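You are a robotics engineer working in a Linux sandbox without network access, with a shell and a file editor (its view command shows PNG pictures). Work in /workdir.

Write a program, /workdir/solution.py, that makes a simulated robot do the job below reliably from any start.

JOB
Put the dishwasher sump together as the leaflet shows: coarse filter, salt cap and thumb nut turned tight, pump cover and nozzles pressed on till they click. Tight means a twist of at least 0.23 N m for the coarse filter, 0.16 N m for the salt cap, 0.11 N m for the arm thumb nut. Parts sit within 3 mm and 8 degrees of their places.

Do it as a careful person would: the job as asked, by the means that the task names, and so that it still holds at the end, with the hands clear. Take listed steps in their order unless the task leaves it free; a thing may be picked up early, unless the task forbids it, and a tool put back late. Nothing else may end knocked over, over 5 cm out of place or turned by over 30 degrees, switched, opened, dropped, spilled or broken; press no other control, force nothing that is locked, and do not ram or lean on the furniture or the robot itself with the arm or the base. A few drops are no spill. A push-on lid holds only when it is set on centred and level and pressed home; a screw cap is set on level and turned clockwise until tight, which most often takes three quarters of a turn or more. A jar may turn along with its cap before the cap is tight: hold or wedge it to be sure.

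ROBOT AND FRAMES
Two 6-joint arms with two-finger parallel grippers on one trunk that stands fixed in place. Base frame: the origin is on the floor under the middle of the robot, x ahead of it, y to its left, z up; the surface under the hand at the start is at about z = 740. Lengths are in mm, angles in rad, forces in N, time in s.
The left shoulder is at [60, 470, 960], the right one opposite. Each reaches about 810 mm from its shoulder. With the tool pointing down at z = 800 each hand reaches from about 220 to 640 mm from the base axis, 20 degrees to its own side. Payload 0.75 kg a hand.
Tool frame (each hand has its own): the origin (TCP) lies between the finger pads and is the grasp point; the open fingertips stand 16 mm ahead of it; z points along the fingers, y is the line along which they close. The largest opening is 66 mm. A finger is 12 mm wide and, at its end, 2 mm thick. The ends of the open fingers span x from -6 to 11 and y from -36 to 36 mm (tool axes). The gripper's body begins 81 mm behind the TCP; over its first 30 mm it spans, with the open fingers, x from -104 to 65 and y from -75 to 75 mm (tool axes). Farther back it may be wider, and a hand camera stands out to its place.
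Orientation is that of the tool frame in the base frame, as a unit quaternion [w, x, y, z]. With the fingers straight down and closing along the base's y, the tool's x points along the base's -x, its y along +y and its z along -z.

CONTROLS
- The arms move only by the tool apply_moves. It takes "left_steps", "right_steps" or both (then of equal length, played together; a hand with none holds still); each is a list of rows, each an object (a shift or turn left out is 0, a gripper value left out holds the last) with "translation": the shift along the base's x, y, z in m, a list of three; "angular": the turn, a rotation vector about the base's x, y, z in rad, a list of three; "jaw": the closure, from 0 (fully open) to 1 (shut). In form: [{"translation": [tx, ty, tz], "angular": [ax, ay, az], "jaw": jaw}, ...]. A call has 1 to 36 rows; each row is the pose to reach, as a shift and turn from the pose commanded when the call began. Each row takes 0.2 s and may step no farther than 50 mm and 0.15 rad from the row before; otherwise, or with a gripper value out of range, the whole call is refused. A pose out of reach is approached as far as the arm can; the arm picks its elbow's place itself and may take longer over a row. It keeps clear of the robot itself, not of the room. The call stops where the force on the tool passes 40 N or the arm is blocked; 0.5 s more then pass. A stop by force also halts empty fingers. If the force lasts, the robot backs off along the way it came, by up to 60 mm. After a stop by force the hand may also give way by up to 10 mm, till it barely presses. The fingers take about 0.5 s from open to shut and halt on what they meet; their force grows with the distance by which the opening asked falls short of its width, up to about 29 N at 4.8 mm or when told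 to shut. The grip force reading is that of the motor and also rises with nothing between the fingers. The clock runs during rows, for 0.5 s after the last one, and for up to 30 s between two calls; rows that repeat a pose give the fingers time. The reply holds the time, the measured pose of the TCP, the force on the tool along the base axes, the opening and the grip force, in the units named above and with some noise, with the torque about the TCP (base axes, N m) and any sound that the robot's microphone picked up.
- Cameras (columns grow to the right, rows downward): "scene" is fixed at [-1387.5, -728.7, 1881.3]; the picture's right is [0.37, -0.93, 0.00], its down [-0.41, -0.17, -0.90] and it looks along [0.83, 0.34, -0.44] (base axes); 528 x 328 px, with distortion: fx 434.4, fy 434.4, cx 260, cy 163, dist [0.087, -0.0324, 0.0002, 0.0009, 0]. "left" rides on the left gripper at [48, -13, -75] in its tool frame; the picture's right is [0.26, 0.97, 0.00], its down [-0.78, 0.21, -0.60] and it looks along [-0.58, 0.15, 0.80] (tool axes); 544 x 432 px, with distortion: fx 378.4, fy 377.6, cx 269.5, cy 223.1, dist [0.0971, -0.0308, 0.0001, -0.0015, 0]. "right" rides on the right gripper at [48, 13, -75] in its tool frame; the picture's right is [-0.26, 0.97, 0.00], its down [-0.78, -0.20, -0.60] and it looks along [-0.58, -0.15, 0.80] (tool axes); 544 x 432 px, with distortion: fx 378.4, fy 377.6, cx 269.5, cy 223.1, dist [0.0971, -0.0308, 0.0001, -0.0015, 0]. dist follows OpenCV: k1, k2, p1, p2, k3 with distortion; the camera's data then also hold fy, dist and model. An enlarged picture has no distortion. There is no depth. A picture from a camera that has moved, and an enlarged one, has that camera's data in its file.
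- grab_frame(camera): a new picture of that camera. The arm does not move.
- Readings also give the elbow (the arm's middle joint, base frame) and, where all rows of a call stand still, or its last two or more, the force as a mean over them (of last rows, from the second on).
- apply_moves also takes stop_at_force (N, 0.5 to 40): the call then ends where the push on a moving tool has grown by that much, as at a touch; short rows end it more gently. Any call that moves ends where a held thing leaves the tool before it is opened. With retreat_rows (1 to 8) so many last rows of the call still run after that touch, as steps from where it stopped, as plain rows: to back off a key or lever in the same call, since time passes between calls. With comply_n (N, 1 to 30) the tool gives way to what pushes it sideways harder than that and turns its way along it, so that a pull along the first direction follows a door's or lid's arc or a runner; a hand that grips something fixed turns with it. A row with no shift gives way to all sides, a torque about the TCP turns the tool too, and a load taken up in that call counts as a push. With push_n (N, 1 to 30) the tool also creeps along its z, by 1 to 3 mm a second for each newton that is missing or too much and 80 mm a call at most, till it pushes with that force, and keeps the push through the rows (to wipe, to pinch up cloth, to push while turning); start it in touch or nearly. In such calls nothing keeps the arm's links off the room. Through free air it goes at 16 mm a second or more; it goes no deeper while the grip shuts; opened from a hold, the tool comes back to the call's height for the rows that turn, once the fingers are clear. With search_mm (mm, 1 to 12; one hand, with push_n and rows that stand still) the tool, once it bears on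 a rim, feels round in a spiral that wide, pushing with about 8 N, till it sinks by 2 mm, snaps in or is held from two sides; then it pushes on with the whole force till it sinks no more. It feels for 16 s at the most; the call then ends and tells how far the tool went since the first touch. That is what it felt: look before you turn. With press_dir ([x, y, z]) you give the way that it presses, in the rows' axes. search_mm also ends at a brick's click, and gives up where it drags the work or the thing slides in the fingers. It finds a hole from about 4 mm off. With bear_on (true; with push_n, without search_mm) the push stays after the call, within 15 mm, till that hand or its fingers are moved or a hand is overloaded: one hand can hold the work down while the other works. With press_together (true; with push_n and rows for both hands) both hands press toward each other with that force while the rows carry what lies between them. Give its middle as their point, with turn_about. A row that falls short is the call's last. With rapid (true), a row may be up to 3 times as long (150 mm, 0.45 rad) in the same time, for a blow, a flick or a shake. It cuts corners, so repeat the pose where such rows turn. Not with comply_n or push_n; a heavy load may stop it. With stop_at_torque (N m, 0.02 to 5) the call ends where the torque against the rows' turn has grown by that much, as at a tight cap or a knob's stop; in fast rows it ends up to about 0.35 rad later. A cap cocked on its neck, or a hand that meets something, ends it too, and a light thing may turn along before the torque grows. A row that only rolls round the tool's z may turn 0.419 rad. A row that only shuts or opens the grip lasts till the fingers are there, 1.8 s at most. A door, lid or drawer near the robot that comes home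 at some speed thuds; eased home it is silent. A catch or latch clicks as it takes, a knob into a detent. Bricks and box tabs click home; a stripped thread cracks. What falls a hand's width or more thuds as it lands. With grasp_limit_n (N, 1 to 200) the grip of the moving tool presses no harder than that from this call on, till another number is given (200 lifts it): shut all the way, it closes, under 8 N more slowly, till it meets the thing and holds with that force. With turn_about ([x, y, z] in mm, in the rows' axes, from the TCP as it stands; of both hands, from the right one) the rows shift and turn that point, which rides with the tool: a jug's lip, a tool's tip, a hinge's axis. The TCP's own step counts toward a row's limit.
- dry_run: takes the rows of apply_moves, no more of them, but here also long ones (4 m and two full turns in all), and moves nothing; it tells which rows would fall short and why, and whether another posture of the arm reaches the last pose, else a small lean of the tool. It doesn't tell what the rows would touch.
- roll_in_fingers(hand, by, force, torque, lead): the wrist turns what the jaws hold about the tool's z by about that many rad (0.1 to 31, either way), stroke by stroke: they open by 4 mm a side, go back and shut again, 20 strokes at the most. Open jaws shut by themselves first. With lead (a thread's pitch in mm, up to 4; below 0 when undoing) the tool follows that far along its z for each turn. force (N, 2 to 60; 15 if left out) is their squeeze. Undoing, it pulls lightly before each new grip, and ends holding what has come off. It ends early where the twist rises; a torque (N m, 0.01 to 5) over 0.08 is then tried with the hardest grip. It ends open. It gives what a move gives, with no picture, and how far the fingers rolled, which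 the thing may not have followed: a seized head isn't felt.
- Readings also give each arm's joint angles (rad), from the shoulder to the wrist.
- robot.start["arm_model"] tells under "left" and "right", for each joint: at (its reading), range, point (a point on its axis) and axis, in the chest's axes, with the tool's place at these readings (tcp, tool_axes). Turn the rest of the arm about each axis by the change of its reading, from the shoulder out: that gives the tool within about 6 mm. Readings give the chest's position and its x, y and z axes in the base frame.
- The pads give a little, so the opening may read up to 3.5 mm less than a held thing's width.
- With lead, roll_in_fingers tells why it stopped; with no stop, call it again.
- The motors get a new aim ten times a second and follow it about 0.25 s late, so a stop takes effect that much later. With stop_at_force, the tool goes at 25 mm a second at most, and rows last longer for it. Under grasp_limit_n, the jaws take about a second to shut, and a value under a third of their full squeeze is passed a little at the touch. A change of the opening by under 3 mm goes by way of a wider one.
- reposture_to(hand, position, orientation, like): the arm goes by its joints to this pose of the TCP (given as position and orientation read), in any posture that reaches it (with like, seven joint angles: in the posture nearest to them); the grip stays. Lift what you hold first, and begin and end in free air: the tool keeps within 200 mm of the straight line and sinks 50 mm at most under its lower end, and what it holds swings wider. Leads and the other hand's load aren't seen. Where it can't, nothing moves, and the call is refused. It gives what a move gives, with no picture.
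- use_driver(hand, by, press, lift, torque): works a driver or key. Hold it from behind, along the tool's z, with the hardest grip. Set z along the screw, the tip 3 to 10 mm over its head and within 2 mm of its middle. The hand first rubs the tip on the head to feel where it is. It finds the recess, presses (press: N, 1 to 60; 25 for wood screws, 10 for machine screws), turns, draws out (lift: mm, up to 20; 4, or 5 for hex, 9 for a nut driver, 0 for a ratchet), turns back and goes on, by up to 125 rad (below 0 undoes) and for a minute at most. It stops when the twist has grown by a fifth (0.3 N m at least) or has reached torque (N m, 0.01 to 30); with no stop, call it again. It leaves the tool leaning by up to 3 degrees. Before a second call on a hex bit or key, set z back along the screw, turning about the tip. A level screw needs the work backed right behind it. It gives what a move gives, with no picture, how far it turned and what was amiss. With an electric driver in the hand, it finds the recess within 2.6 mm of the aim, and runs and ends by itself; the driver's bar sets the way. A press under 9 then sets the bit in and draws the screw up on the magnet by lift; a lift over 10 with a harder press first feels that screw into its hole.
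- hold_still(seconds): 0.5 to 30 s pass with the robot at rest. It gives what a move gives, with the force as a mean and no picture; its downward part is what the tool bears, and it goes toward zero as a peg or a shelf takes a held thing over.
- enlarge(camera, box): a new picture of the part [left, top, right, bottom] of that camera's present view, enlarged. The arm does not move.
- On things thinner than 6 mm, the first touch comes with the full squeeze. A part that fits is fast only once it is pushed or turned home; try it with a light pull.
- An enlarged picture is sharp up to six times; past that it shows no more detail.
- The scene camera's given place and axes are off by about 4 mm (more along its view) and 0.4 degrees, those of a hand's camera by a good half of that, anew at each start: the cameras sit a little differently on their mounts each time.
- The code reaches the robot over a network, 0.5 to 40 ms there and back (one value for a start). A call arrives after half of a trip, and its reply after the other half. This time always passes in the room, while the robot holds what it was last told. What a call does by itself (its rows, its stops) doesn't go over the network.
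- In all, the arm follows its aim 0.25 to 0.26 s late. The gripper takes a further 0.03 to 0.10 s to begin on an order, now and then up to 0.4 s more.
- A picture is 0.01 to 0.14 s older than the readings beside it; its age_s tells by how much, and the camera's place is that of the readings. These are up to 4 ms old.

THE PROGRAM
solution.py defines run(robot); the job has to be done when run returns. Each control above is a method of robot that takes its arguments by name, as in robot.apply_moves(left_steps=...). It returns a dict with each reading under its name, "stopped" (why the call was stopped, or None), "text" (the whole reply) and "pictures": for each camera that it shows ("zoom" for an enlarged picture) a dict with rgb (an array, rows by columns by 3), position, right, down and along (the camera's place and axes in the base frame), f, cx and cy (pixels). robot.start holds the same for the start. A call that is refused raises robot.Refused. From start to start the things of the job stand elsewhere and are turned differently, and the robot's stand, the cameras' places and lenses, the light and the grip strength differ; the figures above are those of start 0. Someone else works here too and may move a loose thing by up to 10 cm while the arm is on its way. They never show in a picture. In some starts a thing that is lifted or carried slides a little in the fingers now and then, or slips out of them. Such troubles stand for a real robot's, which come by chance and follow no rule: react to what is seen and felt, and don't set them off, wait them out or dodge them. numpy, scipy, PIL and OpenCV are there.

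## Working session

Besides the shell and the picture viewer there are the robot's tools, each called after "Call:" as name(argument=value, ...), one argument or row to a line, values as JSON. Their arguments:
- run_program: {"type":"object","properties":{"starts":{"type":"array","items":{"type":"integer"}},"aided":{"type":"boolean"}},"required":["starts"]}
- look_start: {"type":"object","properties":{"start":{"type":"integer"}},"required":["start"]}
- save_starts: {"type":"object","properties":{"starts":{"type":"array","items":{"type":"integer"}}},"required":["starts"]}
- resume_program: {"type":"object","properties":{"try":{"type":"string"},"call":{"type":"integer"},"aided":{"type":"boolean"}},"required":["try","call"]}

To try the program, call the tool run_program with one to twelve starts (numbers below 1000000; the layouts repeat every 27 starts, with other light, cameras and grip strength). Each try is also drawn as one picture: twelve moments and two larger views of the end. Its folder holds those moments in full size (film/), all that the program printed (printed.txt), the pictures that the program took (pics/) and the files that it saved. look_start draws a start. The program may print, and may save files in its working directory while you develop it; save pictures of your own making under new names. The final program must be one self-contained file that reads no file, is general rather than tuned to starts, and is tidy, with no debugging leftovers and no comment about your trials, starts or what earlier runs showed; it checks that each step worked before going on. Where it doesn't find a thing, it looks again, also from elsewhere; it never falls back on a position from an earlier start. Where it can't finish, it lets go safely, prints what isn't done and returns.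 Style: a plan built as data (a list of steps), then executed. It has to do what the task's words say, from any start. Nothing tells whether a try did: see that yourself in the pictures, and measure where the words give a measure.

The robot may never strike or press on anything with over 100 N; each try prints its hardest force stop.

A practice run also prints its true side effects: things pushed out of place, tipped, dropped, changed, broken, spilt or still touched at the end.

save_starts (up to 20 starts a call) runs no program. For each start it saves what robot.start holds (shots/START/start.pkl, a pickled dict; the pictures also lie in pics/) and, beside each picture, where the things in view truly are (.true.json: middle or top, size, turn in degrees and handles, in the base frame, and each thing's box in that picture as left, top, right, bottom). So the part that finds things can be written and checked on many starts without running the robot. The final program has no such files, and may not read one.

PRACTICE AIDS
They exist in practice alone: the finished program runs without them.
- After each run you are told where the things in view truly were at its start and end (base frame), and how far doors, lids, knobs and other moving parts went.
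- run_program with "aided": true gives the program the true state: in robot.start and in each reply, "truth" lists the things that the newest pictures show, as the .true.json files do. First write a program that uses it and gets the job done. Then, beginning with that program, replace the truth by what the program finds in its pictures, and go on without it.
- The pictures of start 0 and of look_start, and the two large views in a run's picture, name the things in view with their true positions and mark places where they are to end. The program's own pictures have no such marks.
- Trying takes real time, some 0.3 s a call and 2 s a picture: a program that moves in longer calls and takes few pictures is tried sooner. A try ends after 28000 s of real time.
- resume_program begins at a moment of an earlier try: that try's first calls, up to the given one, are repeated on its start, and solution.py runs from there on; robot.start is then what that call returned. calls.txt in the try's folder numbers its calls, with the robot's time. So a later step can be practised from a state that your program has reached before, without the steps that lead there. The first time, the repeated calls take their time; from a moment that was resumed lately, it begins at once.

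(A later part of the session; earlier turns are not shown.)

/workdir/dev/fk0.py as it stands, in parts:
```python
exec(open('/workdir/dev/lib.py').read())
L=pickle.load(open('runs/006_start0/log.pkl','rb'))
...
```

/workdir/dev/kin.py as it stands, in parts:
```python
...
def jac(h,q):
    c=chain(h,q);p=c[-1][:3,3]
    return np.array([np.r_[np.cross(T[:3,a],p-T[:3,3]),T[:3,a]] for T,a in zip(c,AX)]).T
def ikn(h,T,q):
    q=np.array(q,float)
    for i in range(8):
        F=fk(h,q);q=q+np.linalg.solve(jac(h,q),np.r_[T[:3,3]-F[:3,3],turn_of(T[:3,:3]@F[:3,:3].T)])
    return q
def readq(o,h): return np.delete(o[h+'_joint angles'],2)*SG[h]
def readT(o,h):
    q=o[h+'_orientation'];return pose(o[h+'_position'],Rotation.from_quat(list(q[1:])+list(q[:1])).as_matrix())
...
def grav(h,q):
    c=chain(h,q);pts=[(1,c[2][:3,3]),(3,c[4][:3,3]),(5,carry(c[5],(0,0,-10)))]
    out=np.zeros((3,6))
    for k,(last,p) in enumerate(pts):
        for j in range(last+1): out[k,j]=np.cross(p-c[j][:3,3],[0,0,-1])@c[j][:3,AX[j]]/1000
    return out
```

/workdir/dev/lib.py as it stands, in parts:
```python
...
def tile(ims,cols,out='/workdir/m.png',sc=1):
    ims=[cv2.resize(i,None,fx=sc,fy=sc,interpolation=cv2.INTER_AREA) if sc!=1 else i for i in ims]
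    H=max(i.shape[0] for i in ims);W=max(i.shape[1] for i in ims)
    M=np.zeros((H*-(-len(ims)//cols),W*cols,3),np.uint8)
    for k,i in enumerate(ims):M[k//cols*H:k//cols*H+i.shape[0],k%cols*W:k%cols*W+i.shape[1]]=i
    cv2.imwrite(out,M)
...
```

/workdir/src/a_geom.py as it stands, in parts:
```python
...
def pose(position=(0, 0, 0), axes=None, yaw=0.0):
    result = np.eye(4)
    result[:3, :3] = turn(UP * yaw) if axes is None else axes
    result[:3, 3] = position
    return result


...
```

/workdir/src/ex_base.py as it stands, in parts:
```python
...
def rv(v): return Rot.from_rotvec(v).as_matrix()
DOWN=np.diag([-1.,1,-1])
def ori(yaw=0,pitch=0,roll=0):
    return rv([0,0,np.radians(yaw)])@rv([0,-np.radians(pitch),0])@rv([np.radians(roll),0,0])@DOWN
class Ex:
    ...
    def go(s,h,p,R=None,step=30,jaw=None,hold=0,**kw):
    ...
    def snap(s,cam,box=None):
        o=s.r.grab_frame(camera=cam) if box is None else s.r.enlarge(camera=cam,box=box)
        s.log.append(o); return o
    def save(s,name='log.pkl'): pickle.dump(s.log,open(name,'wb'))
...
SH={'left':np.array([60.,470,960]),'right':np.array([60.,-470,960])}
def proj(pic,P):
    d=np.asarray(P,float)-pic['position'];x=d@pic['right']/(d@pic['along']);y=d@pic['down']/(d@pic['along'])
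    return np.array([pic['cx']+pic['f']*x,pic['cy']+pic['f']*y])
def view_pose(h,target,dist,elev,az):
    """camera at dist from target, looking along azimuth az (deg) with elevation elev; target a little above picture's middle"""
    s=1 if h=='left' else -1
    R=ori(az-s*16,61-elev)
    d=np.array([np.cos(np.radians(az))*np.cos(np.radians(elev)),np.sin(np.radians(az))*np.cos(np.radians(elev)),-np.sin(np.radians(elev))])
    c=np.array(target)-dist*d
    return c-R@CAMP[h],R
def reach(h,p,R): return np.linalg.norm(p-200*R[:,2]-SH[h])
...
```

```bash
cd /workdir; cat > dev/fr0.py <<'E'
exec(open('/workdir/dev/kin.py').read())
for s in (0,2,22):
  L=pickle.load(open(f'runs/007_start{s}/log.pkl','rb'))
  for h in ('left','right'):
    rows=[];prev=None
    for i,o in enumerate(L[1:],1):
        if 'cmd' in o and o['cmd'][0]==h:
            q=ikn(h,readT(o,h),readq(o,h));qc=ikn(h,pose(o['cmd'][1],o['cmd'][2]),q)
            tau=jac(h,q).T@np.r_[o[h+'_wrist_force'],np.array(o[h+'_ft_torque'])*1000]/1000
            if prev is not None:rows.append((q,qc,q-prev,tau,grav(h,q)))
            prev=q
    out=[]
    for j in range(6):
        R=[r for r in rows if abs(r[2][j])>.03]
        A=np.array([[1,np.sign(r[2][j])] for r in R]);b=np.degrees([r[1][j]-r[0][j] for r in R])
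        x=np.linalg.lstsq(A,b,rcond=None)[0];out.append('%.2f %.2f(%.2f)'%(*x,np.std(b-A@x)))
    print(s,h,' | '.join(out))
    if s==2 and h=='right':
        for r in rows[1:30]:print(np.degrees(r[2]).round(1),np.degrees(r[1]-r[0]),r[3],r[4][2,1:5])
E
python3 dev/fr0.py
```

```text
0 left -0.39 0.14(0.25) | -0.58 0.96(0.58) | 0.38 0.53(0.86) | 1.09 0.12(0.75) | -0.97 0.36(1.03) | -0.95 0.24(0.82)
0 right 0.31 0.17(0.17) | -0.53 1.17(0.92) | -0.80 0.74(1.36) | -0.65 0.27(0.46) | -0.14 0.43(1.24) | 0.28 0.36(0.30)
2 left -0.36 0.17(0.20) | -0.73 1.06(0.89) | -0.18 0.55(1.18) | 1.02 0.28(0.60) | -0.87 0.55(1.12) | -0.81 0.38(0.67)
2 right 0.29 0.09(0.21) | -0.50 0.96(0.89) | -0.44 0.64(1.21) | -0.44 0.21(0.47) | -0.06 0.14(1.36) | 0.39 0.30(0.35)
[ 18.   -6.3  -2.8 -18.    5.3  87.7] [ 0.41 -0.56 -0.41 -0.83  0.04  0.52] [-0.2   1.69  2.05  0.06  0.95  0.  ] [0.52 0.31 0.01 0.01]
[ -8.8   2.4   3.7   2.6  -1.3 -50. ] [ 0.44  0.13  0.81 -1.03 -0.94  0.18] [ 0.08 -0.61 -0.32 -0.05 -0.06 -0.01] [ 0.52  0.3   0.   -0.  ]
[-1.4  0.2  1.9  5.7 -6.4  5.5] [ 0.34  0.19  0.63 -0.73 -1.22  0.94] [ 0.04 -1.51 -1.51  0.04 -0.46 -0.02] [ 0.52  0.3  -0.01  0.01]
[ 10.7   6.8  -7.5 -13.9  -4.6  55.2] [ 0.29  1.08 -1.83 -0.64  0.93  0.71] [-0.48  1.57  3.84  0.16  2.79  0.02] [0.56 0.31 0.01 0.01]
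[-0.   0.3 -0.4 -0.1  0.1  8.7] [ 0.34  0.78 -1.46 -0.54  0.79  0.64] [-0.25  0.55  2.21  0.06  1.79 -0.03] [0.56 0.31 0.01 0.01]
[ 0.1  0.  -0.  -0.2 -0.1 -8. ] [ 0.27  0.76 -1.43 -0.34  0.89  0.07] [-0.27 -0.54  0.7   0.01  0.91  0.03] [0.56 0.31 0.01 0.01]
[ 0.   0.  -0.   0.2  0.1 -8.6] [ 0.25  0.73 -1.39 -0.56  0.83  0.08] [-0.1  -0.06  0.55 -0.06  0.55  0.02] [0.56 0.31 0.01 0.01]
[ 0.   0.  -0.1  0.1  0.2  7.7] [ 0.24  0.69 -1.33 -0.65  0.68  0.93] [ 0.08 -0.88 -0.21 -0.03  0.36  0.01] [0.56 0.31 0.01 0.01]
[-0.9  4.2 -8.6  3.   8.5 -1.4] [-0.03  1.49 -2.67 -0.05  1.61 -0.01] [-0.22  2.52  4.38  0.09  3.22  0.03] [0.56 0.31 0.01 0.01]
[ 0.8 -1.6  7.6 -2.7 -7.9  1.6] [ 0.34 -1.92 -0.29 -0.93  0.1   0.75] [ 0.52 -1.14 -4.33 -0.05 -3.55 -0.02] [0.56 0.31 0.01 0.01]
[ 1.2 -4.2  8.4 -4.1 -8.6  3.3] [ 0.31 -1.6  -0.59 -1.04  0.33  0.74] [ 0.32 -1.06 -3.91 -0.14 -2.88  0.04] [0.55 0.31 0.02 0.02]
[-0.9  1.1 -6.6  3.4  7.5 -2.9] [ 0.03  1.25 -2.09 -0.17  1.23  0.35] [-0.46  0.89  3.37  0.04  2.72  0.  ] [0.56 0.31 0.01 0.01]
[ 1.3  3.5 -6.  -4.   6.3  1.7] [ 0.37  1.38 -2.36 -0.89  1.42  0.57] [-0.69  2.02  4.01  0.19  2.95 -0.01] [0.56 0.31 0.02 0.01]
[-1.2 -0.4  4.4  3.7 -5.2 -1.3] [-0.04 -1.85 -0.52  0.13  0.18 -0.09] [ 0.4  -0.77 -3.96 -0.09 -3.37  0.08] [0.56 0.31 0.02 0.01]
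[-1.8 -3.2  5.6  5.3 -6.2 -3.1] [-0.   -1.57 -0.75  0.02  0.45  0.05] [ 0.37 -0.92 -3.86 -0.09 -2.95 -0.04] [0.55 0.31 0.01 0.02]
[ 1.4  0.2 -4.2 -4.3  5.3  2.5] [ 0.33  1.19 -1.9  -0.8   1.04  0.55] [-0.35  2.14  4.23  0.22  2.9   0.01] [0.56 0.31 0.01 0.01]
[ -8.  -17.6  15.9  12.8   5.6 -45.7] [ 0.45 -1.87  0.55 -0.91 -0.01  0.38] [ 0.14 -0.19 -3.3   0.08 -2.82 -0.02] [ 0.48  0.31 -0.01  0.01]
[ 12.1  13.5 -11.2 -14.5 -13.5  66.4] [ 0.08  1.08 -1.95 -0.04  0.96  0.3 ] [-0.61  1.78  4.06  0.16  2.71  0.03] [0.55 0.32 0.02 0.03]
[-16.6 -13.2  12.2  14.6   7.6 -89.5] [ 0.42 -2.31  0.84 -1.12 -1.12  0.72] [ 0.34  0.8  -1.2   0.09 -1.5   0.02] [ 0.49  0.31 -0.01  0.02]
[-15.5   7.2  -0.4  16.8  -1.5 -58. ] [ 0.21 -0.39  1.16 -0.07 -2.54 -0.51] [ 0.36  1.04  3.08 -0.47  1.89 -0.01] [ 0.51  0.3  -0.03  0.01]
[ 31.3  -1.7  -9.1 -33.1   3.1 126.3] [ 0.31  0.86 -1.3  -0.55  0.72  0.71] [-0.22  1.63  3.65  0.33  2.38  0.06] [0.52 0.32 0.02 0.02]
[ -32.2   -0.2    1.9   30.     7.3 -122.8] [ 0.35 -0.64  1.16 -0.55 -2.19 -0.08] [ 0.79  1.53  3.9  -0.36  2.53 -0.01] [ 0.5   0.3  -0.03  0.  ]
[ 42.    3.4  -2.8 -47.4  -3.2 150.9] [ 0.16  1.03 -1.64 -0.25  1.05  0.6 ] [-1.17  1.12  3.4   0.44  2.49 -0.  ] [0.52 0.31 0.05 0.01]
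[ 0.1  0.2 -0.5 -0.3  0.4  8.6] [ 0.07  0.78 -1.17  0.03  0.69  0.57] [-1.17  0.78  2.49  0.08  1.93 -0.01] [0.52 0.31 0.05 0.01]
[ 0.   0.  -0.1 -0.   0.  -8.2] [ 0.06  0.74 -1.08  0.04  0.64  0.17] [-1.42  1.69  3.73  0.39  2.51  0.03] [0.52 0.31 0.05 0.01]
[-0.  -0.  -0.   0.1 -0.  -8.8] [ 0.07  0.79 -1.07 -0.05  0.69  0.41] [-1.96  0.97  3.43  0.08  2.62  0.01] [0.52 0.31 0.05 0.01]
[ 0.1  0.   0.1 -0.1 -0.   8.6] [ 0.01  0.77 -1.14  0.03  0.74  0.44] [-1.36  0.71  2.85  0.26  2.26  0.01] [0.52 0.31 0.05 0.01]
[-1.4  2.1 -5.1  5.1  4.5 -3.2] [-0.24  1.1  -1.86  0.35  1.22 -0.04] [-0.86  1.56  3.68  0.34  2.67 -0.01] [0.53 0.31 0.04 0.01]
[ 1.3 -0.   4.2 -4.5 -3.9  2.7] [ 0.16 -1.31 -0.19 -0.56  0.16  0.88] [ 1.19  0.01 -2.96 -0.16 -2.73 -0.02] [0.53 0.31 0.05 0.  ]
22 left 0.16 0.08(0.41) | 0.38 1.18(1.94) | -0.91 0.62(3.79) | -0.45 0.30(1.10) | 0.15 0.25(2.37) | 0.35 0.19(0.82)
22 right 0.39 0.18(0.24) | -0.67 0.74(0.96) | 0.09 0.32(1.05) | -0.71 0.31(0.49) | -0.88 0.19(1.21) | 0.59 0.34(0.44)
```

```bash
cd /workdir; cat > src/ex1.py <<'E'
SG={'left':np.array([-1,1,1,-1,1,-1.]),'right':np.ones(6)}
OFF=[(0,0,0),(0,0,0),(59.55,0,300),(0,0,200),(0,0,100),(0,0,104.7)];AX=[2,1,1,2,1,2]
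def P4(p,R=np.eye(3)):
    T=np.eye(4);T[:3,:3]=R;T[:3,3]=p;return T
def fk(h,q):
    T=P4(SH[h])
    for o,a,v in zip(OFF,AX,q):T=T@P4(o,rv(np.eye(3)[a]*v))
    return T@P4((0,0,95))
def run(robot):
    log=[];cmd={}
    for k,(x,y,z) in enumerate([(420,130,930),(330,270,950),(520,250,900)]):
        for h,s in(('left',1),('right',-1)):
            o=robot.reposture_to(hand=h,position=[x,s*y,z],orientation=[0,0,1,0])
            cmd[h]=P4([x,s*y,z],DOWN);o['cmd']=dict(cmd);o['tag']=('rep',k);log.append(o)
        if k==0:print(o['text'])
        q0={h:np.delete(o[h+'_joint angles'],2)*SG[h] for h in cmd}
        amp=np.radians([1,2.6,2.6,1.6,1.6,1.6])*[1,-1,1,1,-1,1]
        for i,a in enumerate(list(np.arange(0,1.01,.25))+list(np.arange(.9,-1.01,-.1))+list(np.arange(-.9,1.01,.1))+[-1,1,-1,1]):
            st={}
            for h in cmd:
                T=fk(h,q0[h]+a*amp);d=(T[:3,3]-cmd[h][:3,3])/1000;w=Rot.from_matrix(T[:3,:3]@cmd[h][:3,:3].T).as_rotvec();cmd[h]=T
                st[h+'_steps']=[dict(translation=list(d),angular=list(w))]
            o=robot.apply_moves(**st);o['cmd']=dict(cmd);o['qc']={h:q0[h]+a*amp for h in cmd};o['tag']=('mv',k);log.append(o)
            if i in(20,40,46,47,48):
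                for t in (.5,2):
                    o2=robot.hold_still(seconds=t);o2['cmd']=o['cmd'];o2['qc']=o['qc'];o2['tag']=('hold',k);log.append(o2)
    pickle.dump(log,open('log.pkl','wb'))
E
cat src/ex_base.py src/ex1.py > solution.py; cat > dev/plot.py <<'E'
def plot(series,title='',W=330,H=260):
    im=np.full((H,W,3),255,np.uint8);X=np.concatenate([s[0] for s in series]);Y=np.concatenate([s[1] for s in series])
    x0,x1,y0,y1=X.min(),X.max()+1e-9,Y.min(),Y.max()+1e-9
    f=lambda x,y:(int(10+(x-x0)/(x1-x0)*(W-20)),int(H-20-(y-y0)/(y1-y0)*(H-40)))
    if y0<0<y1:cv2.line(im,f(x0,0),f(x1,0),(200,200,200))
    for k,(x,y) in enumerate(series):
        c=[(255,0,0),(0,0,255),(0,150,0),(200,0,200),(0,150,200),(0,0,0)][k%6];pts=np.array([f(a,b) for a,b in zip(x,y)])
        cv2.polylines(im,[pts],False,c,1,cv2.LINE_AA)
        for p in pts:cv2.circle(im,tuple(p),1,c,-1)
    cv2.putText(im,f'{title} y {y0:.2f}..{y1:.2f}',(5,13),0,.42,(0,0,0));cv2.putText(im,f'x {x0:.2f}..{x1:.2f}',(5,H-4),0,.42,(0,0,0));cv2.rectangle(im,(0,0),(W-1,H-1),(0,0,0))
    return im
E
```

```text
(no output)
```

Call:
run_program(
  starts=[0],
)

```text
start 0: the program ran to its end; ended at 173 s after 183 calls; force stops 0; side effects: none; picture: runs/008_start0/film.png
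truly, at the start (base frame, mm): dishwasher sump middle [525.0, 35.0, 798.0], turned -90.0 degrees; sump seal middle [321.0, 192.0, 751.0], turned -115.0 degrees; flat screen middle [595.0, 259.0, 750.0], turned -91.0 degrees; fine filter middle [408.0, 163.0, 769.0], turned 172.0 degrees; pump impeller middle [658.0, -44.0, 753.0], turned -141.0 degrees; bearing ring middle [403.0, -176.0, 744.0], turned 133.0 degrees; spray arm middle [322.0, -31.0, 750.0], turned -83.0 degrees; coarse filter middle [630.0, -207.0, 773.0], turned 179.0 degrees; pump cover middle [494.0, -223.0, 756.0], turned 18.0 degrees; salt cap middle [483.0, -139.0, 750.0], turned 168.0 degrees; arm thumb nut middle [403.0, -37.0, 749.0], turned -76.0 degrees; blue nozzle middle [347.0, 291.0, 747.0], turned -119.0 degrees; orange nozzle middle [414.0, -228.0, 749.0], turned -119.0 degrees; blue nozzle middle [409.0, -93.0, 747.0], turned -109.0 degrees; seal rest middle [321.0, 192.0, 744.0], turned -115.0 degrees; yellow baby bottle middle [400.0, -305.0, 796.0], turned -90.0 degrees
truly, at the end (base frame, mm): dishwasher sump middle [525.0, 35.0, 798.0], turned -90.0 degrees; sump seal middle [321.0, 192.0, 751.0], turned -115.0 degrees; flat screen middle [595.0, 259.0, 750.0], turned -91.0 degrees; fine filter middle [408.0, 163.0, 769.0], turned 172.0 degrees; pump impeller middle [658.0, -44.0, 753.0], turned -141.0 degrees; bearing ring middle [403.0, -176.0, 744.0], turned 133.0 degrees; spray arm middle [322.0, -31.0, 750.0], turned -83.0 degrees; coarse filter middle [630.0, -207.0, 773.0], turned 179.0 degrees; pump cover middle [494.0, -223.0, 756.0], turned 18.0 degrees; salt cap middle [483.0, -139.0, 750.0], turned 168.0 degrees; arm thumb nut middle [403.0, -37.0, 749.0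], turned -76.0 degrees; blue nozzle middle [347.0, 291.0, 747.0], turned -119.0 degrees; blue nozzle middle [409.0, -93.0, 747.0], turned -109.0 degrees; green baby bottle middle [485.0, -305.0, 796.0], turned -90.0 degrees; pink baby bottle middle [570.0, -305.0, 796.0], turned -90.0 degrees; yellow baby bottle middle [400.0, -305.0, 796.0], turned -90.0 degrees
time: 2.2
left_position: [418.6, 130.2, 926.8]
left_orientation: [-0.003, -0.002, 1.0, 0.002]
left_wrist_force: [0.1, -1.1, 4.2]
left_ft_torque: [0.2, 0.11, -0.03]
left_width: 66.0
left_finger_force: 0.0
left_joint angles: [0.757, 0.525, 0.0, 1.257, 0.002, 1.367, 0.759]
left_elbow: [207.0, 331.0, 1189.8]
right_position: [414.7, -132.9, 924.3]
right_orientation: [-0.009, 0.001, 1.0, -0.01]
right_wrist_force: [-9.5, -7.6, -1.7]
right_ft_torque: [-0.15, 0.16, -0.01]
right_width: 66.0
right_finger_force: 0.1
right_joint angles: [0.761, 0.524, 0.0, 1.269, 0.0, 1.375, 0.761]
right_elbow: [206.2, -331.0, 1190.1]
chest position: [-0.0, 0.0, 959.9]
chest axes: [[1.0, 0.0, 0.0], [0.0, 1.0, 0.0], [0.0, 0.0, 1.0]]
```

```bash
cd /workdir; cat > dev/fr1.py <<'E'
exec(open('/workdir/dev/kin.py').read());exec(open('/workdir/dev/plot.py').read())
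L=pickle.load(open('runs/008_start0/log.pkl','rb'));ims=[];ims2=[]
for h in ('left','right'):
    S=[];S2=[]
    for k in range(3):
        O=[o for o in L if o['tag'][1]==k and o['tag'][0]!='rep']
        q=np.degrees([ikn(h,readT(o,h),readq(o,h)) for o in O]);c=np.degrees([o['qc'][h] for o in O])
        tau=np.array([jac(h,np.radians(a)).T@np.r_[o[h+'_wrist_force'],np.array(o[h+'_ft_torque'])*1000]/1000 for a,o in zip(q,O)])
        S.append((c-c[0],c-q,tau));print(h,k,q[0],grav(h,np.radians(q[0]))[2])
        for i,o in enumerate(O):
            if o['tag'][0]=='hold' and k==0 and h=='left':print('   hold',np.array(o[h+'_position'])-O[i-1][h+'_position'],q[i]-q[i-1])
    for j in range(6):
        ims.append(plot([(s[0][:,j],s[1][:,j]) for s in S],f'{h} j{j} c-q vs c',270,230));ims2.append(plot([(s[1][:,j],s[2][:,j]) for s in S],f'{h} j{j} tau',270,230))
tile(ims+ims2,6)
E
python3 dev/fr1.py
```

```text
left 0 [-43.42  30.5   72.1   -0.06  78.13 -43.64] [ 0.    0.5   0.29  0.   -0.    0.  ]
   hold [ 0.  -0.3  0. ] [ 0.01 -0.02  0.02 -0.08 -0.09  0.03]
   hold [ 0.2 -0.6 -0.1] [-0.03  0.12 -0.19 -0.    0.07 -0.03]
   hold [0.  0.1 0.2] [ 0.01 -0.02  0.    0.    0.02  0.01]
   hold [0.  0.3 0.3] [ 0.03 -0.06  0.04  0.    0.02  0.03]
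   hold [0.7 1.1 0.1] [ 0.12 -0.11  0.17  0.08 -0.14  0.1 ]
   hold [0.  0.3 0.3] [-0.01 -0.12  0.14  0.08 -0.11 -0.03]
   hold [-0.3 -1.6 -0.1] [-0.02  0.32 -0.52 -0.33  0.36 -0.08]
   hold [ 0.3 -0.3  0.1] [-0.    0.09 -0.17  0.    0.08 -0.  ]
   hold [0.2 0.7 0.2] [ 0.01 -0.08  0.1   0.17 -0.03  0.08]
   hold [0.  0.2 0.3] [-0.01 -0.1   0.11  0.08 -0.1  -0.03]
left 1 [-36.65   1.44 112.02  -0.04  68.51 -36.52] [ 0.    0.34  0.27  0.   -0.   -0.  ]
left 2 [-25.77  35.23  70.57   0.23  75.58 -25.6 ] [ 0.    0.51  0.29 -0.   -0.    0.  ]
right 0 [43.49 30.1  73.13 -0.04 78.39 43.5 ] [ 0.    0.49  0.29  0.   -0.   -0.  ]
right 1 [ 36.7    1.41 112.05  -0.03  68.42  36.83] [ 0.    0.34  0.27  0.   -0.    0.  ]
right 2 [25.76 34.85 70.94 -0.02 75.49 25.65] [ 0.    0.51  0.29  0.   -0.   -0.  ]
```

View /workdir/m.png

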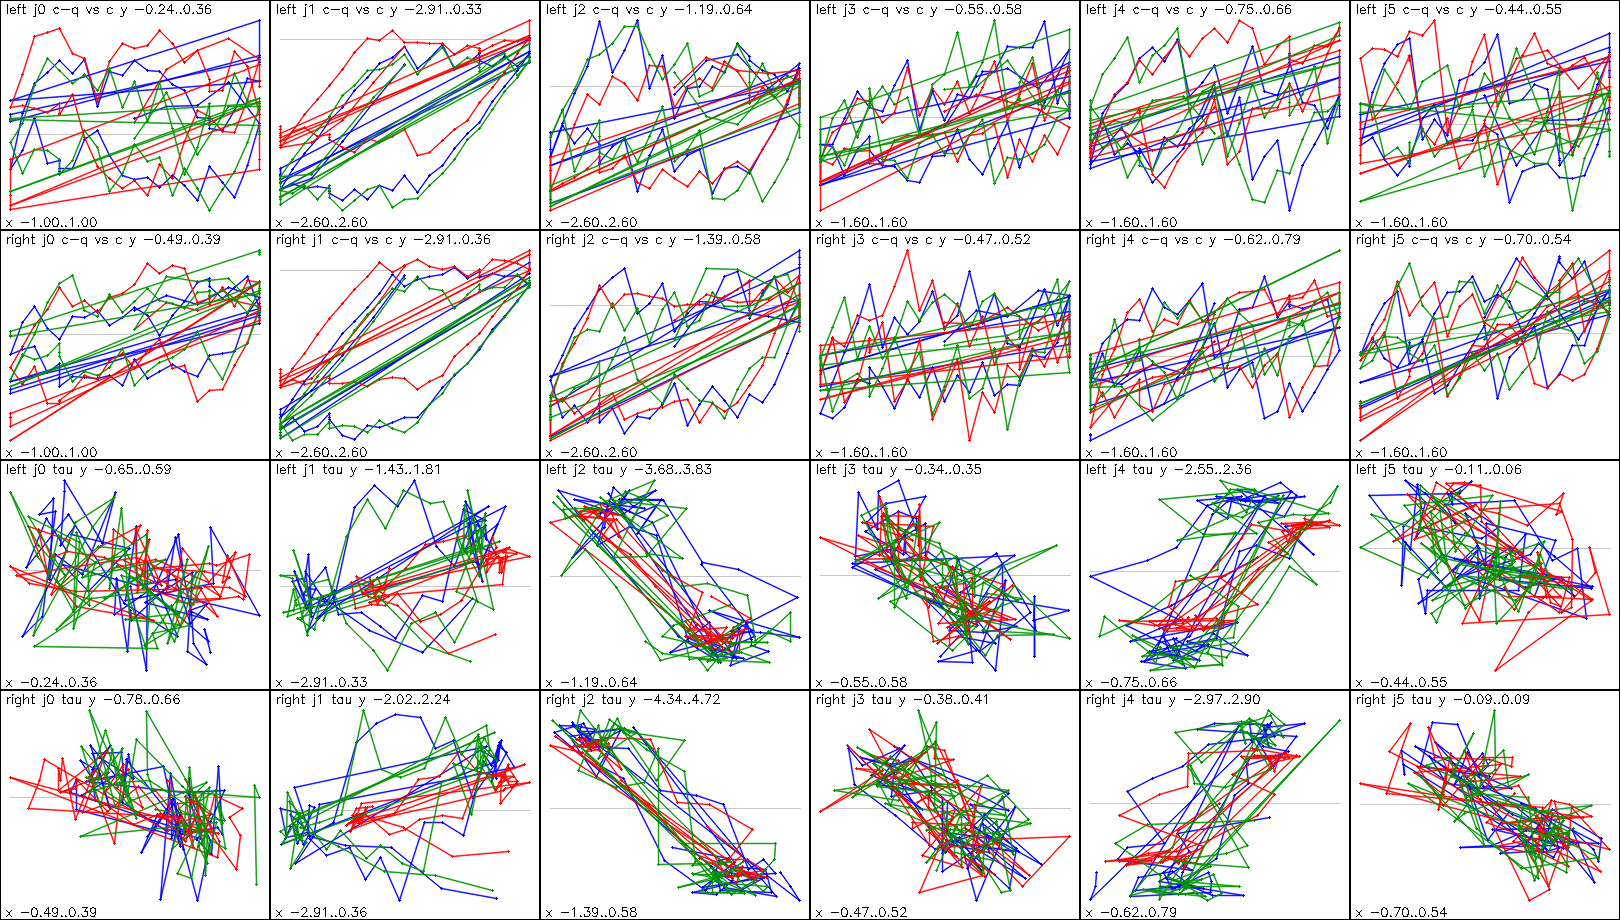

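```bash
cd /workdir; cat > dev/fr2.py <<'E'
exec(open('/workdir/dev/kin.py').read());exec(open('/workdir/dev/plot.py').read())
L=pickle.load(open('runs/008_start0/log.pkl','rb'));ims=[]
for h in ('left','right'):
    O=[o for o in L if o['tag'][1]==0 and o['tag'][0]!='rep']
    q=np.degrees([ikn(h,readT(o,h),readq(o,h)) for o in O]);c=np.degrees([o['qc'][h] for o in O]);q2=np.degrees([readq(o,h) for o in O]);t=np.arange(len(O))
    for j in range(6):ims.append(plot([(t,c[:,j]-c[0,j]),(t,q[:,j]-c[0,j]),(t,q2[:,j]-c[0,j])],f'{h} j{j}',540,250))
tile(ims,3)
E
python3 dev/fr2.py
```

```text
(no output)
```

View /workdir/m.png

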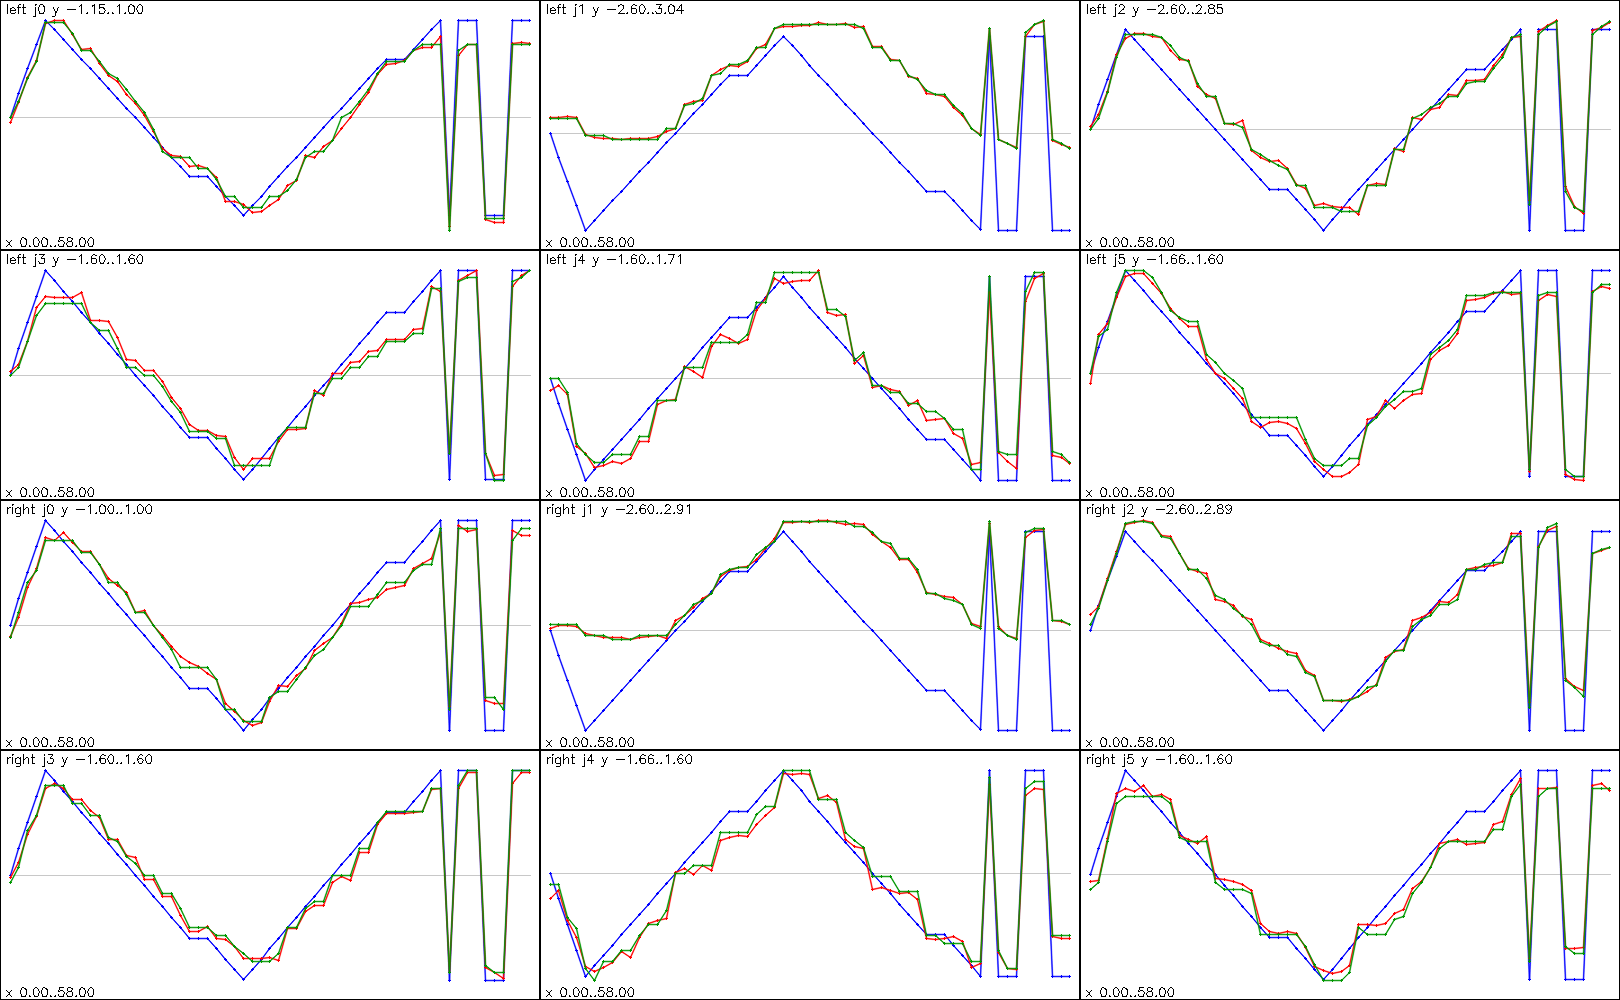

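```bash
cd /workdir; cat > src/ex1.py <<'E'
def run(robot):
    e=Ex(robot)
    e.go('right',[330,-400,1072],ori())
    def shots(h,P,size,views):
        for dist,el,az in views:
            p,R=view_pose(h,P,dist,el,az)
            if reach(h,p,R)>598 or p[2]<885:print('skip',P,dist,el,az,reach(h,p,R),p);continue
            o=e.go(h,p,R,step=45,hold=3);e.log.append(o)
            f=e.snap(h);pic=f['pictures'][h]
            u=proj(pic,P)
            tr=[t for t in f['truth'] if np.linalg.norm(np.array(t['centre'])-P)<3]
            tr=[t for t in (f['truth']) if np.linalg.norm(np.array(t['centre'])-P)<3 and 'box' in t]
            if tr:b=tr[0]['box'];u=np.array([b[0]+b[2],b[1]+b[3]])/2
            half=max(46,size*378/dist*.75);u=np.clip(u,[half,half*.794],[544-half,432-half*.794])
            z=e.snap(h,[int(u[0]-half),int(u[1]-half*.794),int(u[0]+half),int(u[1]+half*.794)]);z['P']=P
    V=lambda a:[(230,75,a),(300,35,a+30),(340,28,a-40)]
    shots('left',[321,192,751],80,V(-50));shots('left',[595,259,750],130,V(-20));shots('left',[408,163,769],80,V(-50));shots('left',[347,291,747],20,V(-50));shots('left',[322,-31,750],240,[(300,60,-50),(330,35,-80),(330,50,-20)])
    e.go('left',[330,400,1072],ori())
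    for P,s in(([403,-176,744],30),([630,-207,773],80),([494,-223,756],60),([483,-139,750],60),([403,-37,749],35),([414,-228,749],25)):shots('right',P,s,V(45))
    shots('right',[658,-44,753],40,[(300,50,40),(330,35,75),(300,45,70)])
    # the left gripper seen by the right camera
    e.go('right',[330,-300,1000],ori())
    for yaw,jaw in((0,0),(-90,0),(-90,1),(0,1)):
        o=e.go('left',[380,130,950],ori(yaw),jaw=jaw,hold=4);e.log.append(o)
        p,R=view_pose('right',[380,130,1000],380,5,90);e.log.append(e.go('right',p,R,hold=3));z=e.snap('right');z['P']='hand'
    e.save()
E
cat src/ex_base.py src/ex1.py | sed 's/^        print(h,/        if s.last["stopped"]: print(h,/' > solution.py
```

```text
(no output)
```

Call:
run_program(
  starts=[0],
  aided=true,
)

```text
start 0: the program ran to its end; ended at 72 s after 60 calls; force stops 0; side effects: none; picture: runs/009_start0/film.png
truly, at the start (base frame, mm): dishwasher sump middle [525.0, 35.0, 798.0], turned -90.0 degrees; sump seal middle [321.0, 192.0, 751.0], turned -115.0 degrees; flat screen middle [595.0, 259.0, 750.0], turned -91.0 degrees; fine filter middle [408.0, 163.0, 769.0], turned 172.0 degrees; pump impeller middle [658.0, -44.0, 753.0], turned -141.0 degrees; bearing ring middle [403.0, -176.0, 744.0], turned 133.0 degrees; spray arm middle [322.0, -31.0, 750.0], turned -83.0 degrees; coarse filter middle [630.0, -207.0, 773.0], turned 179.0 degrees; pump cover middle [494.0, -223.0, 756.0], turned 18.0 degrees; salt cap middle [483.0, -139.0, 750.0], turned 168.0 degrees; arm thumb nut middle [403.0, -37.0, 749.0], turned -76.0 degrees; blue nozzle middle [347.0, 291.0, 747.0], turned -119.0 degrees; orange nozzle middle [414.0, -228.0, 749.0], turned -119.0 degrees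; blue nozzle middle [409.0, -93.0, 747.0], turned -109.0 degrees; seal rest middle [321.0, 192.0, 744.0], turned -115.0 degrees; yellow baby bottle middle [400.0, -305.0, 796.0], turned -90.0 degrees
truly, at the end (base frame, mm): dishwasher sump middle [525.0, 35.0, 798.0], turned -90.0 degrees; sump seal middle [321.0, 192.0, 751.0], turned -115.0 degrees; flat screen middle [595.0, 259.0, 750.0], turned -91.0 degrees; fine filter middle [408.0, 163.0, 769.0], turned 172.0 degrees; pump impeller middle [658.0, -44.0, 753.0], turned -141.0 degrees; bearing ring middle [403.0, -176.0, 744.0], turned 133.0 degrees; spray arm middle [322.0, -31.0, 750.0], turned -83.0 degrees; coarse filter middle [717.0, -220.0, 773.0], turned -176.0 degrees; pump cover middle [494.0, -223.0, 756.0], turned 18.0 degrees; salt cap middle [483.0, -139.0, 750.0], turned 168.0 degrees; arm thumb nut middle [403.0, -37.0, 749.0], turned -76.0 degrees; blue nozzle middle [347.0, 291.0, 747.0], turned -119.0 degrees; orange nozzle middle [414.0, -228.0, 749.0], turned -119.0 degrees; blue nozzle middle [409.0, -93.0, 747.0], turned -109.0 degrees; seal rest middle [321.0, 192.0, 744.0], turned -115.0 degrees; yellow baby bottle middle [400.0, -305.0, 796.0], turned -90.0 degrees
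skip [321, 192, 751] 300 35 -20 203.19177767238486 [159.21730053 241.88376518 876.70519248]
skip [321, 192, 751] 340 28 -90 296.2602326154628 [311.14107827 410.65661692 873.86271243]
skip [595, 259, 750] 230 75 -20 605.661206632149 [569.70322429 273.16636042 887.77850959]
skip [595, 259, 750] 300 35 10 382.67128883458537 [429.95018978 221.30925815 875.70519248]
skip [595, 259, 750] 340 28 -60 406.77617110069616 [477.13361487 443.4327241  872.86271243]
skip [347, 291, 747] 230 75 -50 372.31520490058 [332.17552981 315.91681586 884.77850959]
skip [347, 291, 747] 300 35 -20 132.34716181439316 [185.21730053 340.88376518 872.70519248]
skip [347, 291, 747] 340 28 -90 348.15683860033795 [337.14107827 509.65661692 869.86271243]
skip [403, -176, 744] 230 75 45 483.1326588434782 [ 386.06029781 -199.52996214  881.77850959]
skip [403, -176, 744] 300 35 75 309.290340227261 [ 351.067644   -337.13678126  869.70519248]
skip [403, -176, 744] 340 28 5 257.79593863596494 [ 184.31617587 -185.2357743   866.86271243]
skip [630, -207, 773] 230 75 45 657.8410488758345 [ 613.06029781 -230.52996214  910.77850959]
skip [494, -223, 756] 300 35 75 396.7939321460093 [ 442.067644   -384.13678126  881.70519248]
skip [494, -223, 756] 340 28 5 244.74901552398444 [ 275.31617587 -232.2357743   878.86271243]
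skip [483, -139, 750] 300 35 75 393.3188263684425 [ 431.067644   -300.13678126  875.70519248]
skip [483, -139, 750] 340 28 5 311.388035077409 [ 264.31617587 -148.2357743   872.86271243]
skip [403, -37, 749] 300 35 75 358.4235006458394 [ 351.067644   -198.13678126  874.70519248]
skip [403, -37, 749] 340 28 5 393.52648664963664 [184.31617587 -46.2357743  871.86271243]
skip [414, -228, 749] 300 35 75 318.0271401817799 [ 362.067644   -389.13678126  874.70519248]
skip [414, -228, 749] 340 28 5 212.12429363559121 [ 195.31617587 -237.2357743   871.86271243]
skip [658, -44, 753] 300 45 70 605.2447943889478 [ 603.07556847 -177.59513238  906.26800024]
```

```bash
cd /workdir; cat > dev/show.py <<'E'
exec(open('/workdir/dev/lib.py').read())
L=pickle.load(open(sys.argv[1]+'/log.pkl','rb'))
Z=[o for o in L if 'P' in o]
ims=[]
for k,o in enumerate(Z):
    im=np.ascontiguousarray(list(o['pictures'].values())[0]['rgb'][::-1,::-1,::-1]);cv2.putText(im,str(k),(5,30),0,1,(0,0,255),2);ims.append(im)
tile(ims,int(sys.argv[2]),sc=float(sys.argv[3]))
E
python3 dev/show.py runs/009_start0 5 0.62
```

```text
(no output)
```

View /workdir/m.png

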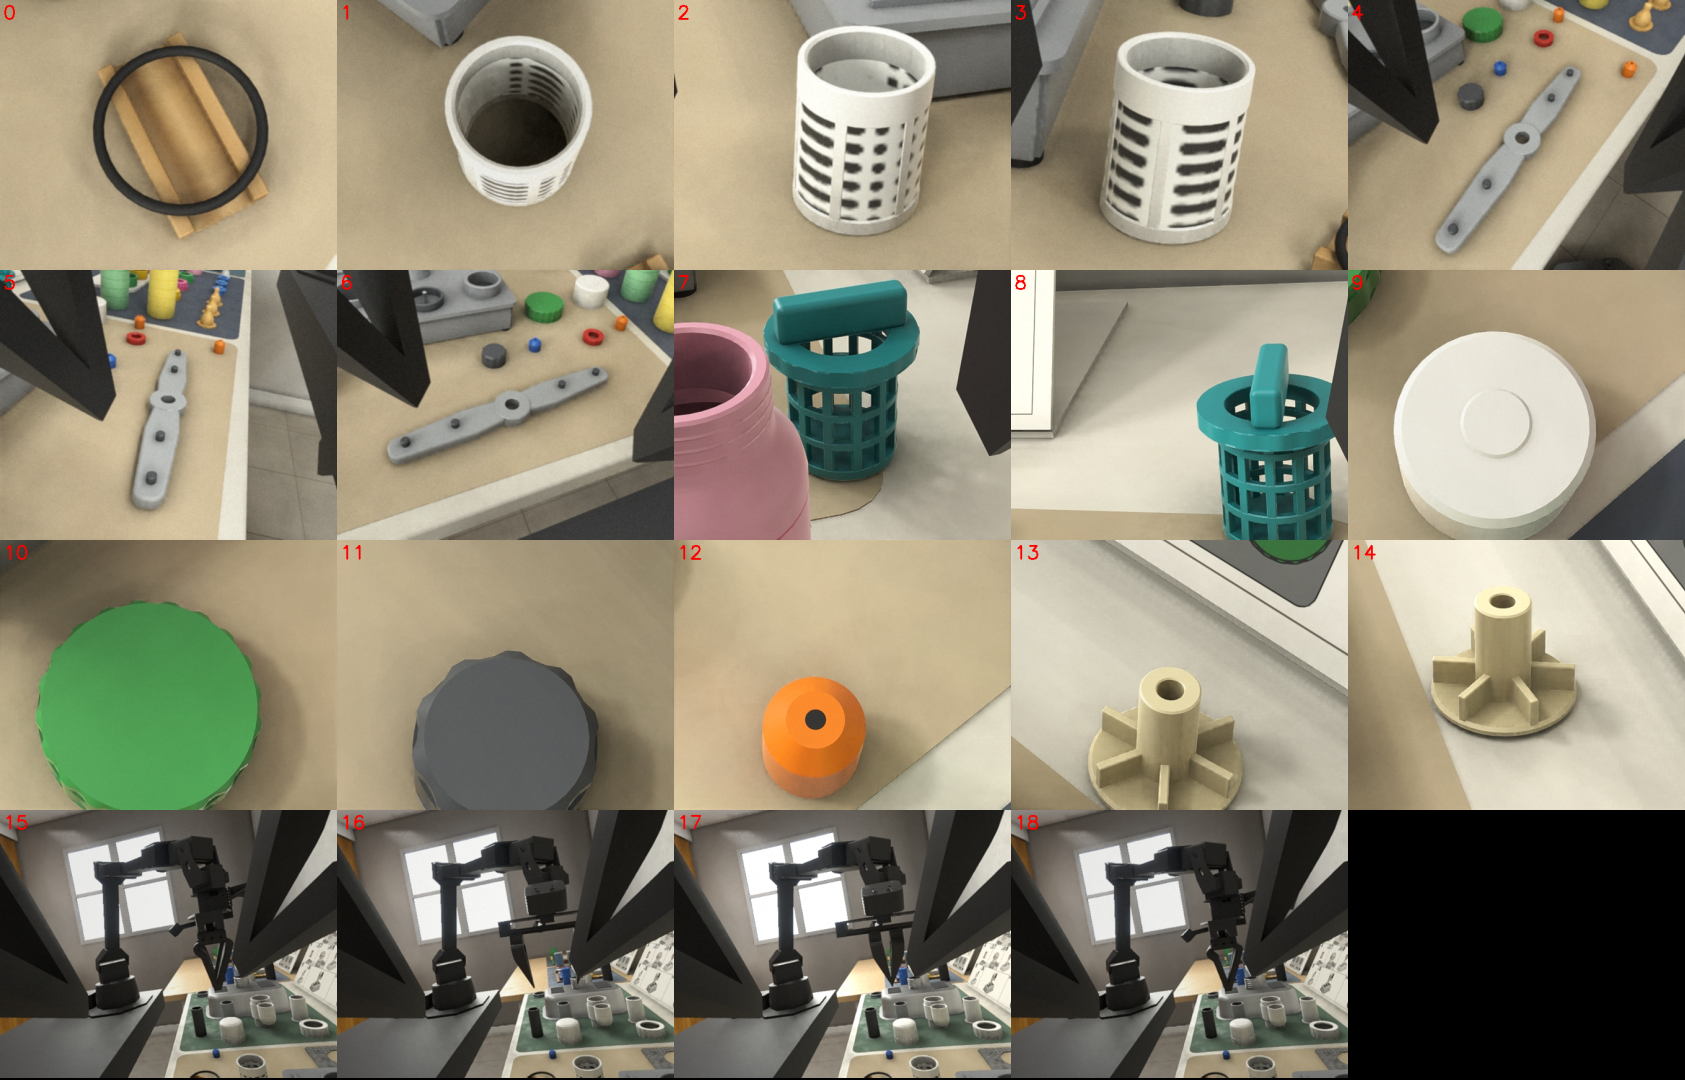

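```bash
cd /workdir; python3 - <<'E'
s=open('src/ex1.py').read()
a=s.index("    V=lambda");b=s.index("    # the left gripper")
s=s[:a]+'''    shots('left',[321,192,751],80,[(300,45,-80),(300,45,-130)]);shots('left',[595,259,750],130,[(260,68,-20),(330,45,10),(330,42,-70)]);shots('left',[347,291,747],20,[(300,45,-70),(300,45,-130)])
    shots('left',[310,69,750],90,[(300,45,-50),(300,45,-130)]);shots('left',[322,-31,750],70,[(330,40,-70)])
    e.go('left',[330,400,1072],ori())
    for P,s in(([403,-176,744],35),([494,-223,756],70),([483,-139,750],70),([403,-37,749],40),([414,-228,749],25)):shots('right',P,s,[(380,32,30),(330,42,130)])
'''+s[b:]
s=s.replace("p[2]<885","p[2]<875").replace("z=e.snap('right');z['P']='hand'","f=e.snap('right');z=e.snap('right',[190,60,430,310]);z['P']='hand'").replace("((0,0),(-90,0),(-90,1),(0,1))","((0,0),(-90,0),(-90,1),(-180,.5))")
s=s.replace("if tr:b=","if tr and P[1]!=69 and P[1]!=-31:b=")
open('src/ex1.py','w').write(s)
E
cat src/ex_base.py src/ex1.py | sed 's/^        print(h,/        if s.last["stopped"]: print(h,/' > solution.py
```

```text
(no output)
```

Call:
run_program(
  starts=[0],
  aided=true,
)

```text
start 0: the program ran to its end; ended at 94 s after 73 calls; force stops 0; side effects: none; picture: runs/010_start0/film.png
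truly, at the start (base frame, mm): dishwasher sump middle [525.0, 35.0, 798.0], turned -90.0 degrees; sump seal middle [321.0, 192.0, 751.0], turned -115.0 degrees; flat screen middle [595.0, 259.0, 750.0], turned -91.0 degrees; fine filter middle [408.0, 163.0, 769.0], turned 172.0 degrees; pump impeller middle [658.0, -44.0, 753.0], turned -141.0 degrees; bearing ring middle [403.0, -176.0, 744.0], turned 133.0 degrees; spray arm middle [322.0, -31.0, 750.0], turned -83.0 degrees; coarse filter middle [630.0, -207.0, 773.0], turned 179.0 degrees; pump cover middle [494.0, -223.0, 756.0], turned 18.0 degrees; salt cap middle [483.0, -139.0, 750.0], turned 168.0 degrees; arm thumb nut middle [403.0, -37.0, 749.0], turned -76.0 degrees; blue nozzle middle [347.0, 291.0, 747.0], turned -119.0 degrees; orange nozzle middle [414.0, -228.0, 749.0], turned -119.0 degrees; blue nozzle middle [409.0, -93.0, 747.0], turned -109.0 degrees; seal rest middle [321.0, 192.0, 744.0], turned -115.0 degrees; yellow baby bottle middle [400.0, -305.0, 796.0], turned -90.0 degrees
truly, at the end (base frame, mm): dishwasher sump middle [525.0, 35.0, 798.0], turned -90.0 degrees; sump seal middle [321.0, 192.0, 751.0], turned -115.0 degrees; flat screen middle [595.0, 259.0, 750.0], turned -91.0 degrees; fine filter middle [408.0, 163.0, 769.0], turned 172.0 degrees; bearing ring middle [403.0, -176.0, 744.0], turned 133.0 degrees; spray arm middle [322.0, -31.0, 750.0], turned -83.0 degrees; coarse filter middle [630.0, -207.0, 773.0], turned 179.0 degrees; pump cover middle [494.0, -223.0, 756.0], turned 18.0 degrees; salt cap middle [483.0, -139.0, 750.0], turned 168.0 degrees; arm thumb nut middle [403.0, -37.0, 749.0], turned -76.0 degrees; blue nozzle middle [347.0, 291.0, 747.0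], turned -119.0 degrees; orange nozzle middle [414.0, -228.0, 749.0], turned -119.0 degrees; blue nozzle middle [409.0, -93.0, 747.0], turned -109.0 degrees; orange nozzle middle [283.0, -196.0, 749.0], turned 14.0 degrees; seal rest middle [321.0, 192.0, 744.0], turned -115.0 degrees; yellow baby bottle middle [400.0, -305.0, 796.0], turned -90.0 degrees
skip [494, -223, 756] 330 42 130 618.0594572032928 [ 601.03642431 -361.05249523  921.52647834]
skip [483, -139, 750] 330 42 130 621.6901576086725 [ 590.03642431 -277.05249523  915.52647834]
```

```bash
cd /workdir; python3 dev/show.py runs/010_start0 5 0.62
```

```text
(no output)
```

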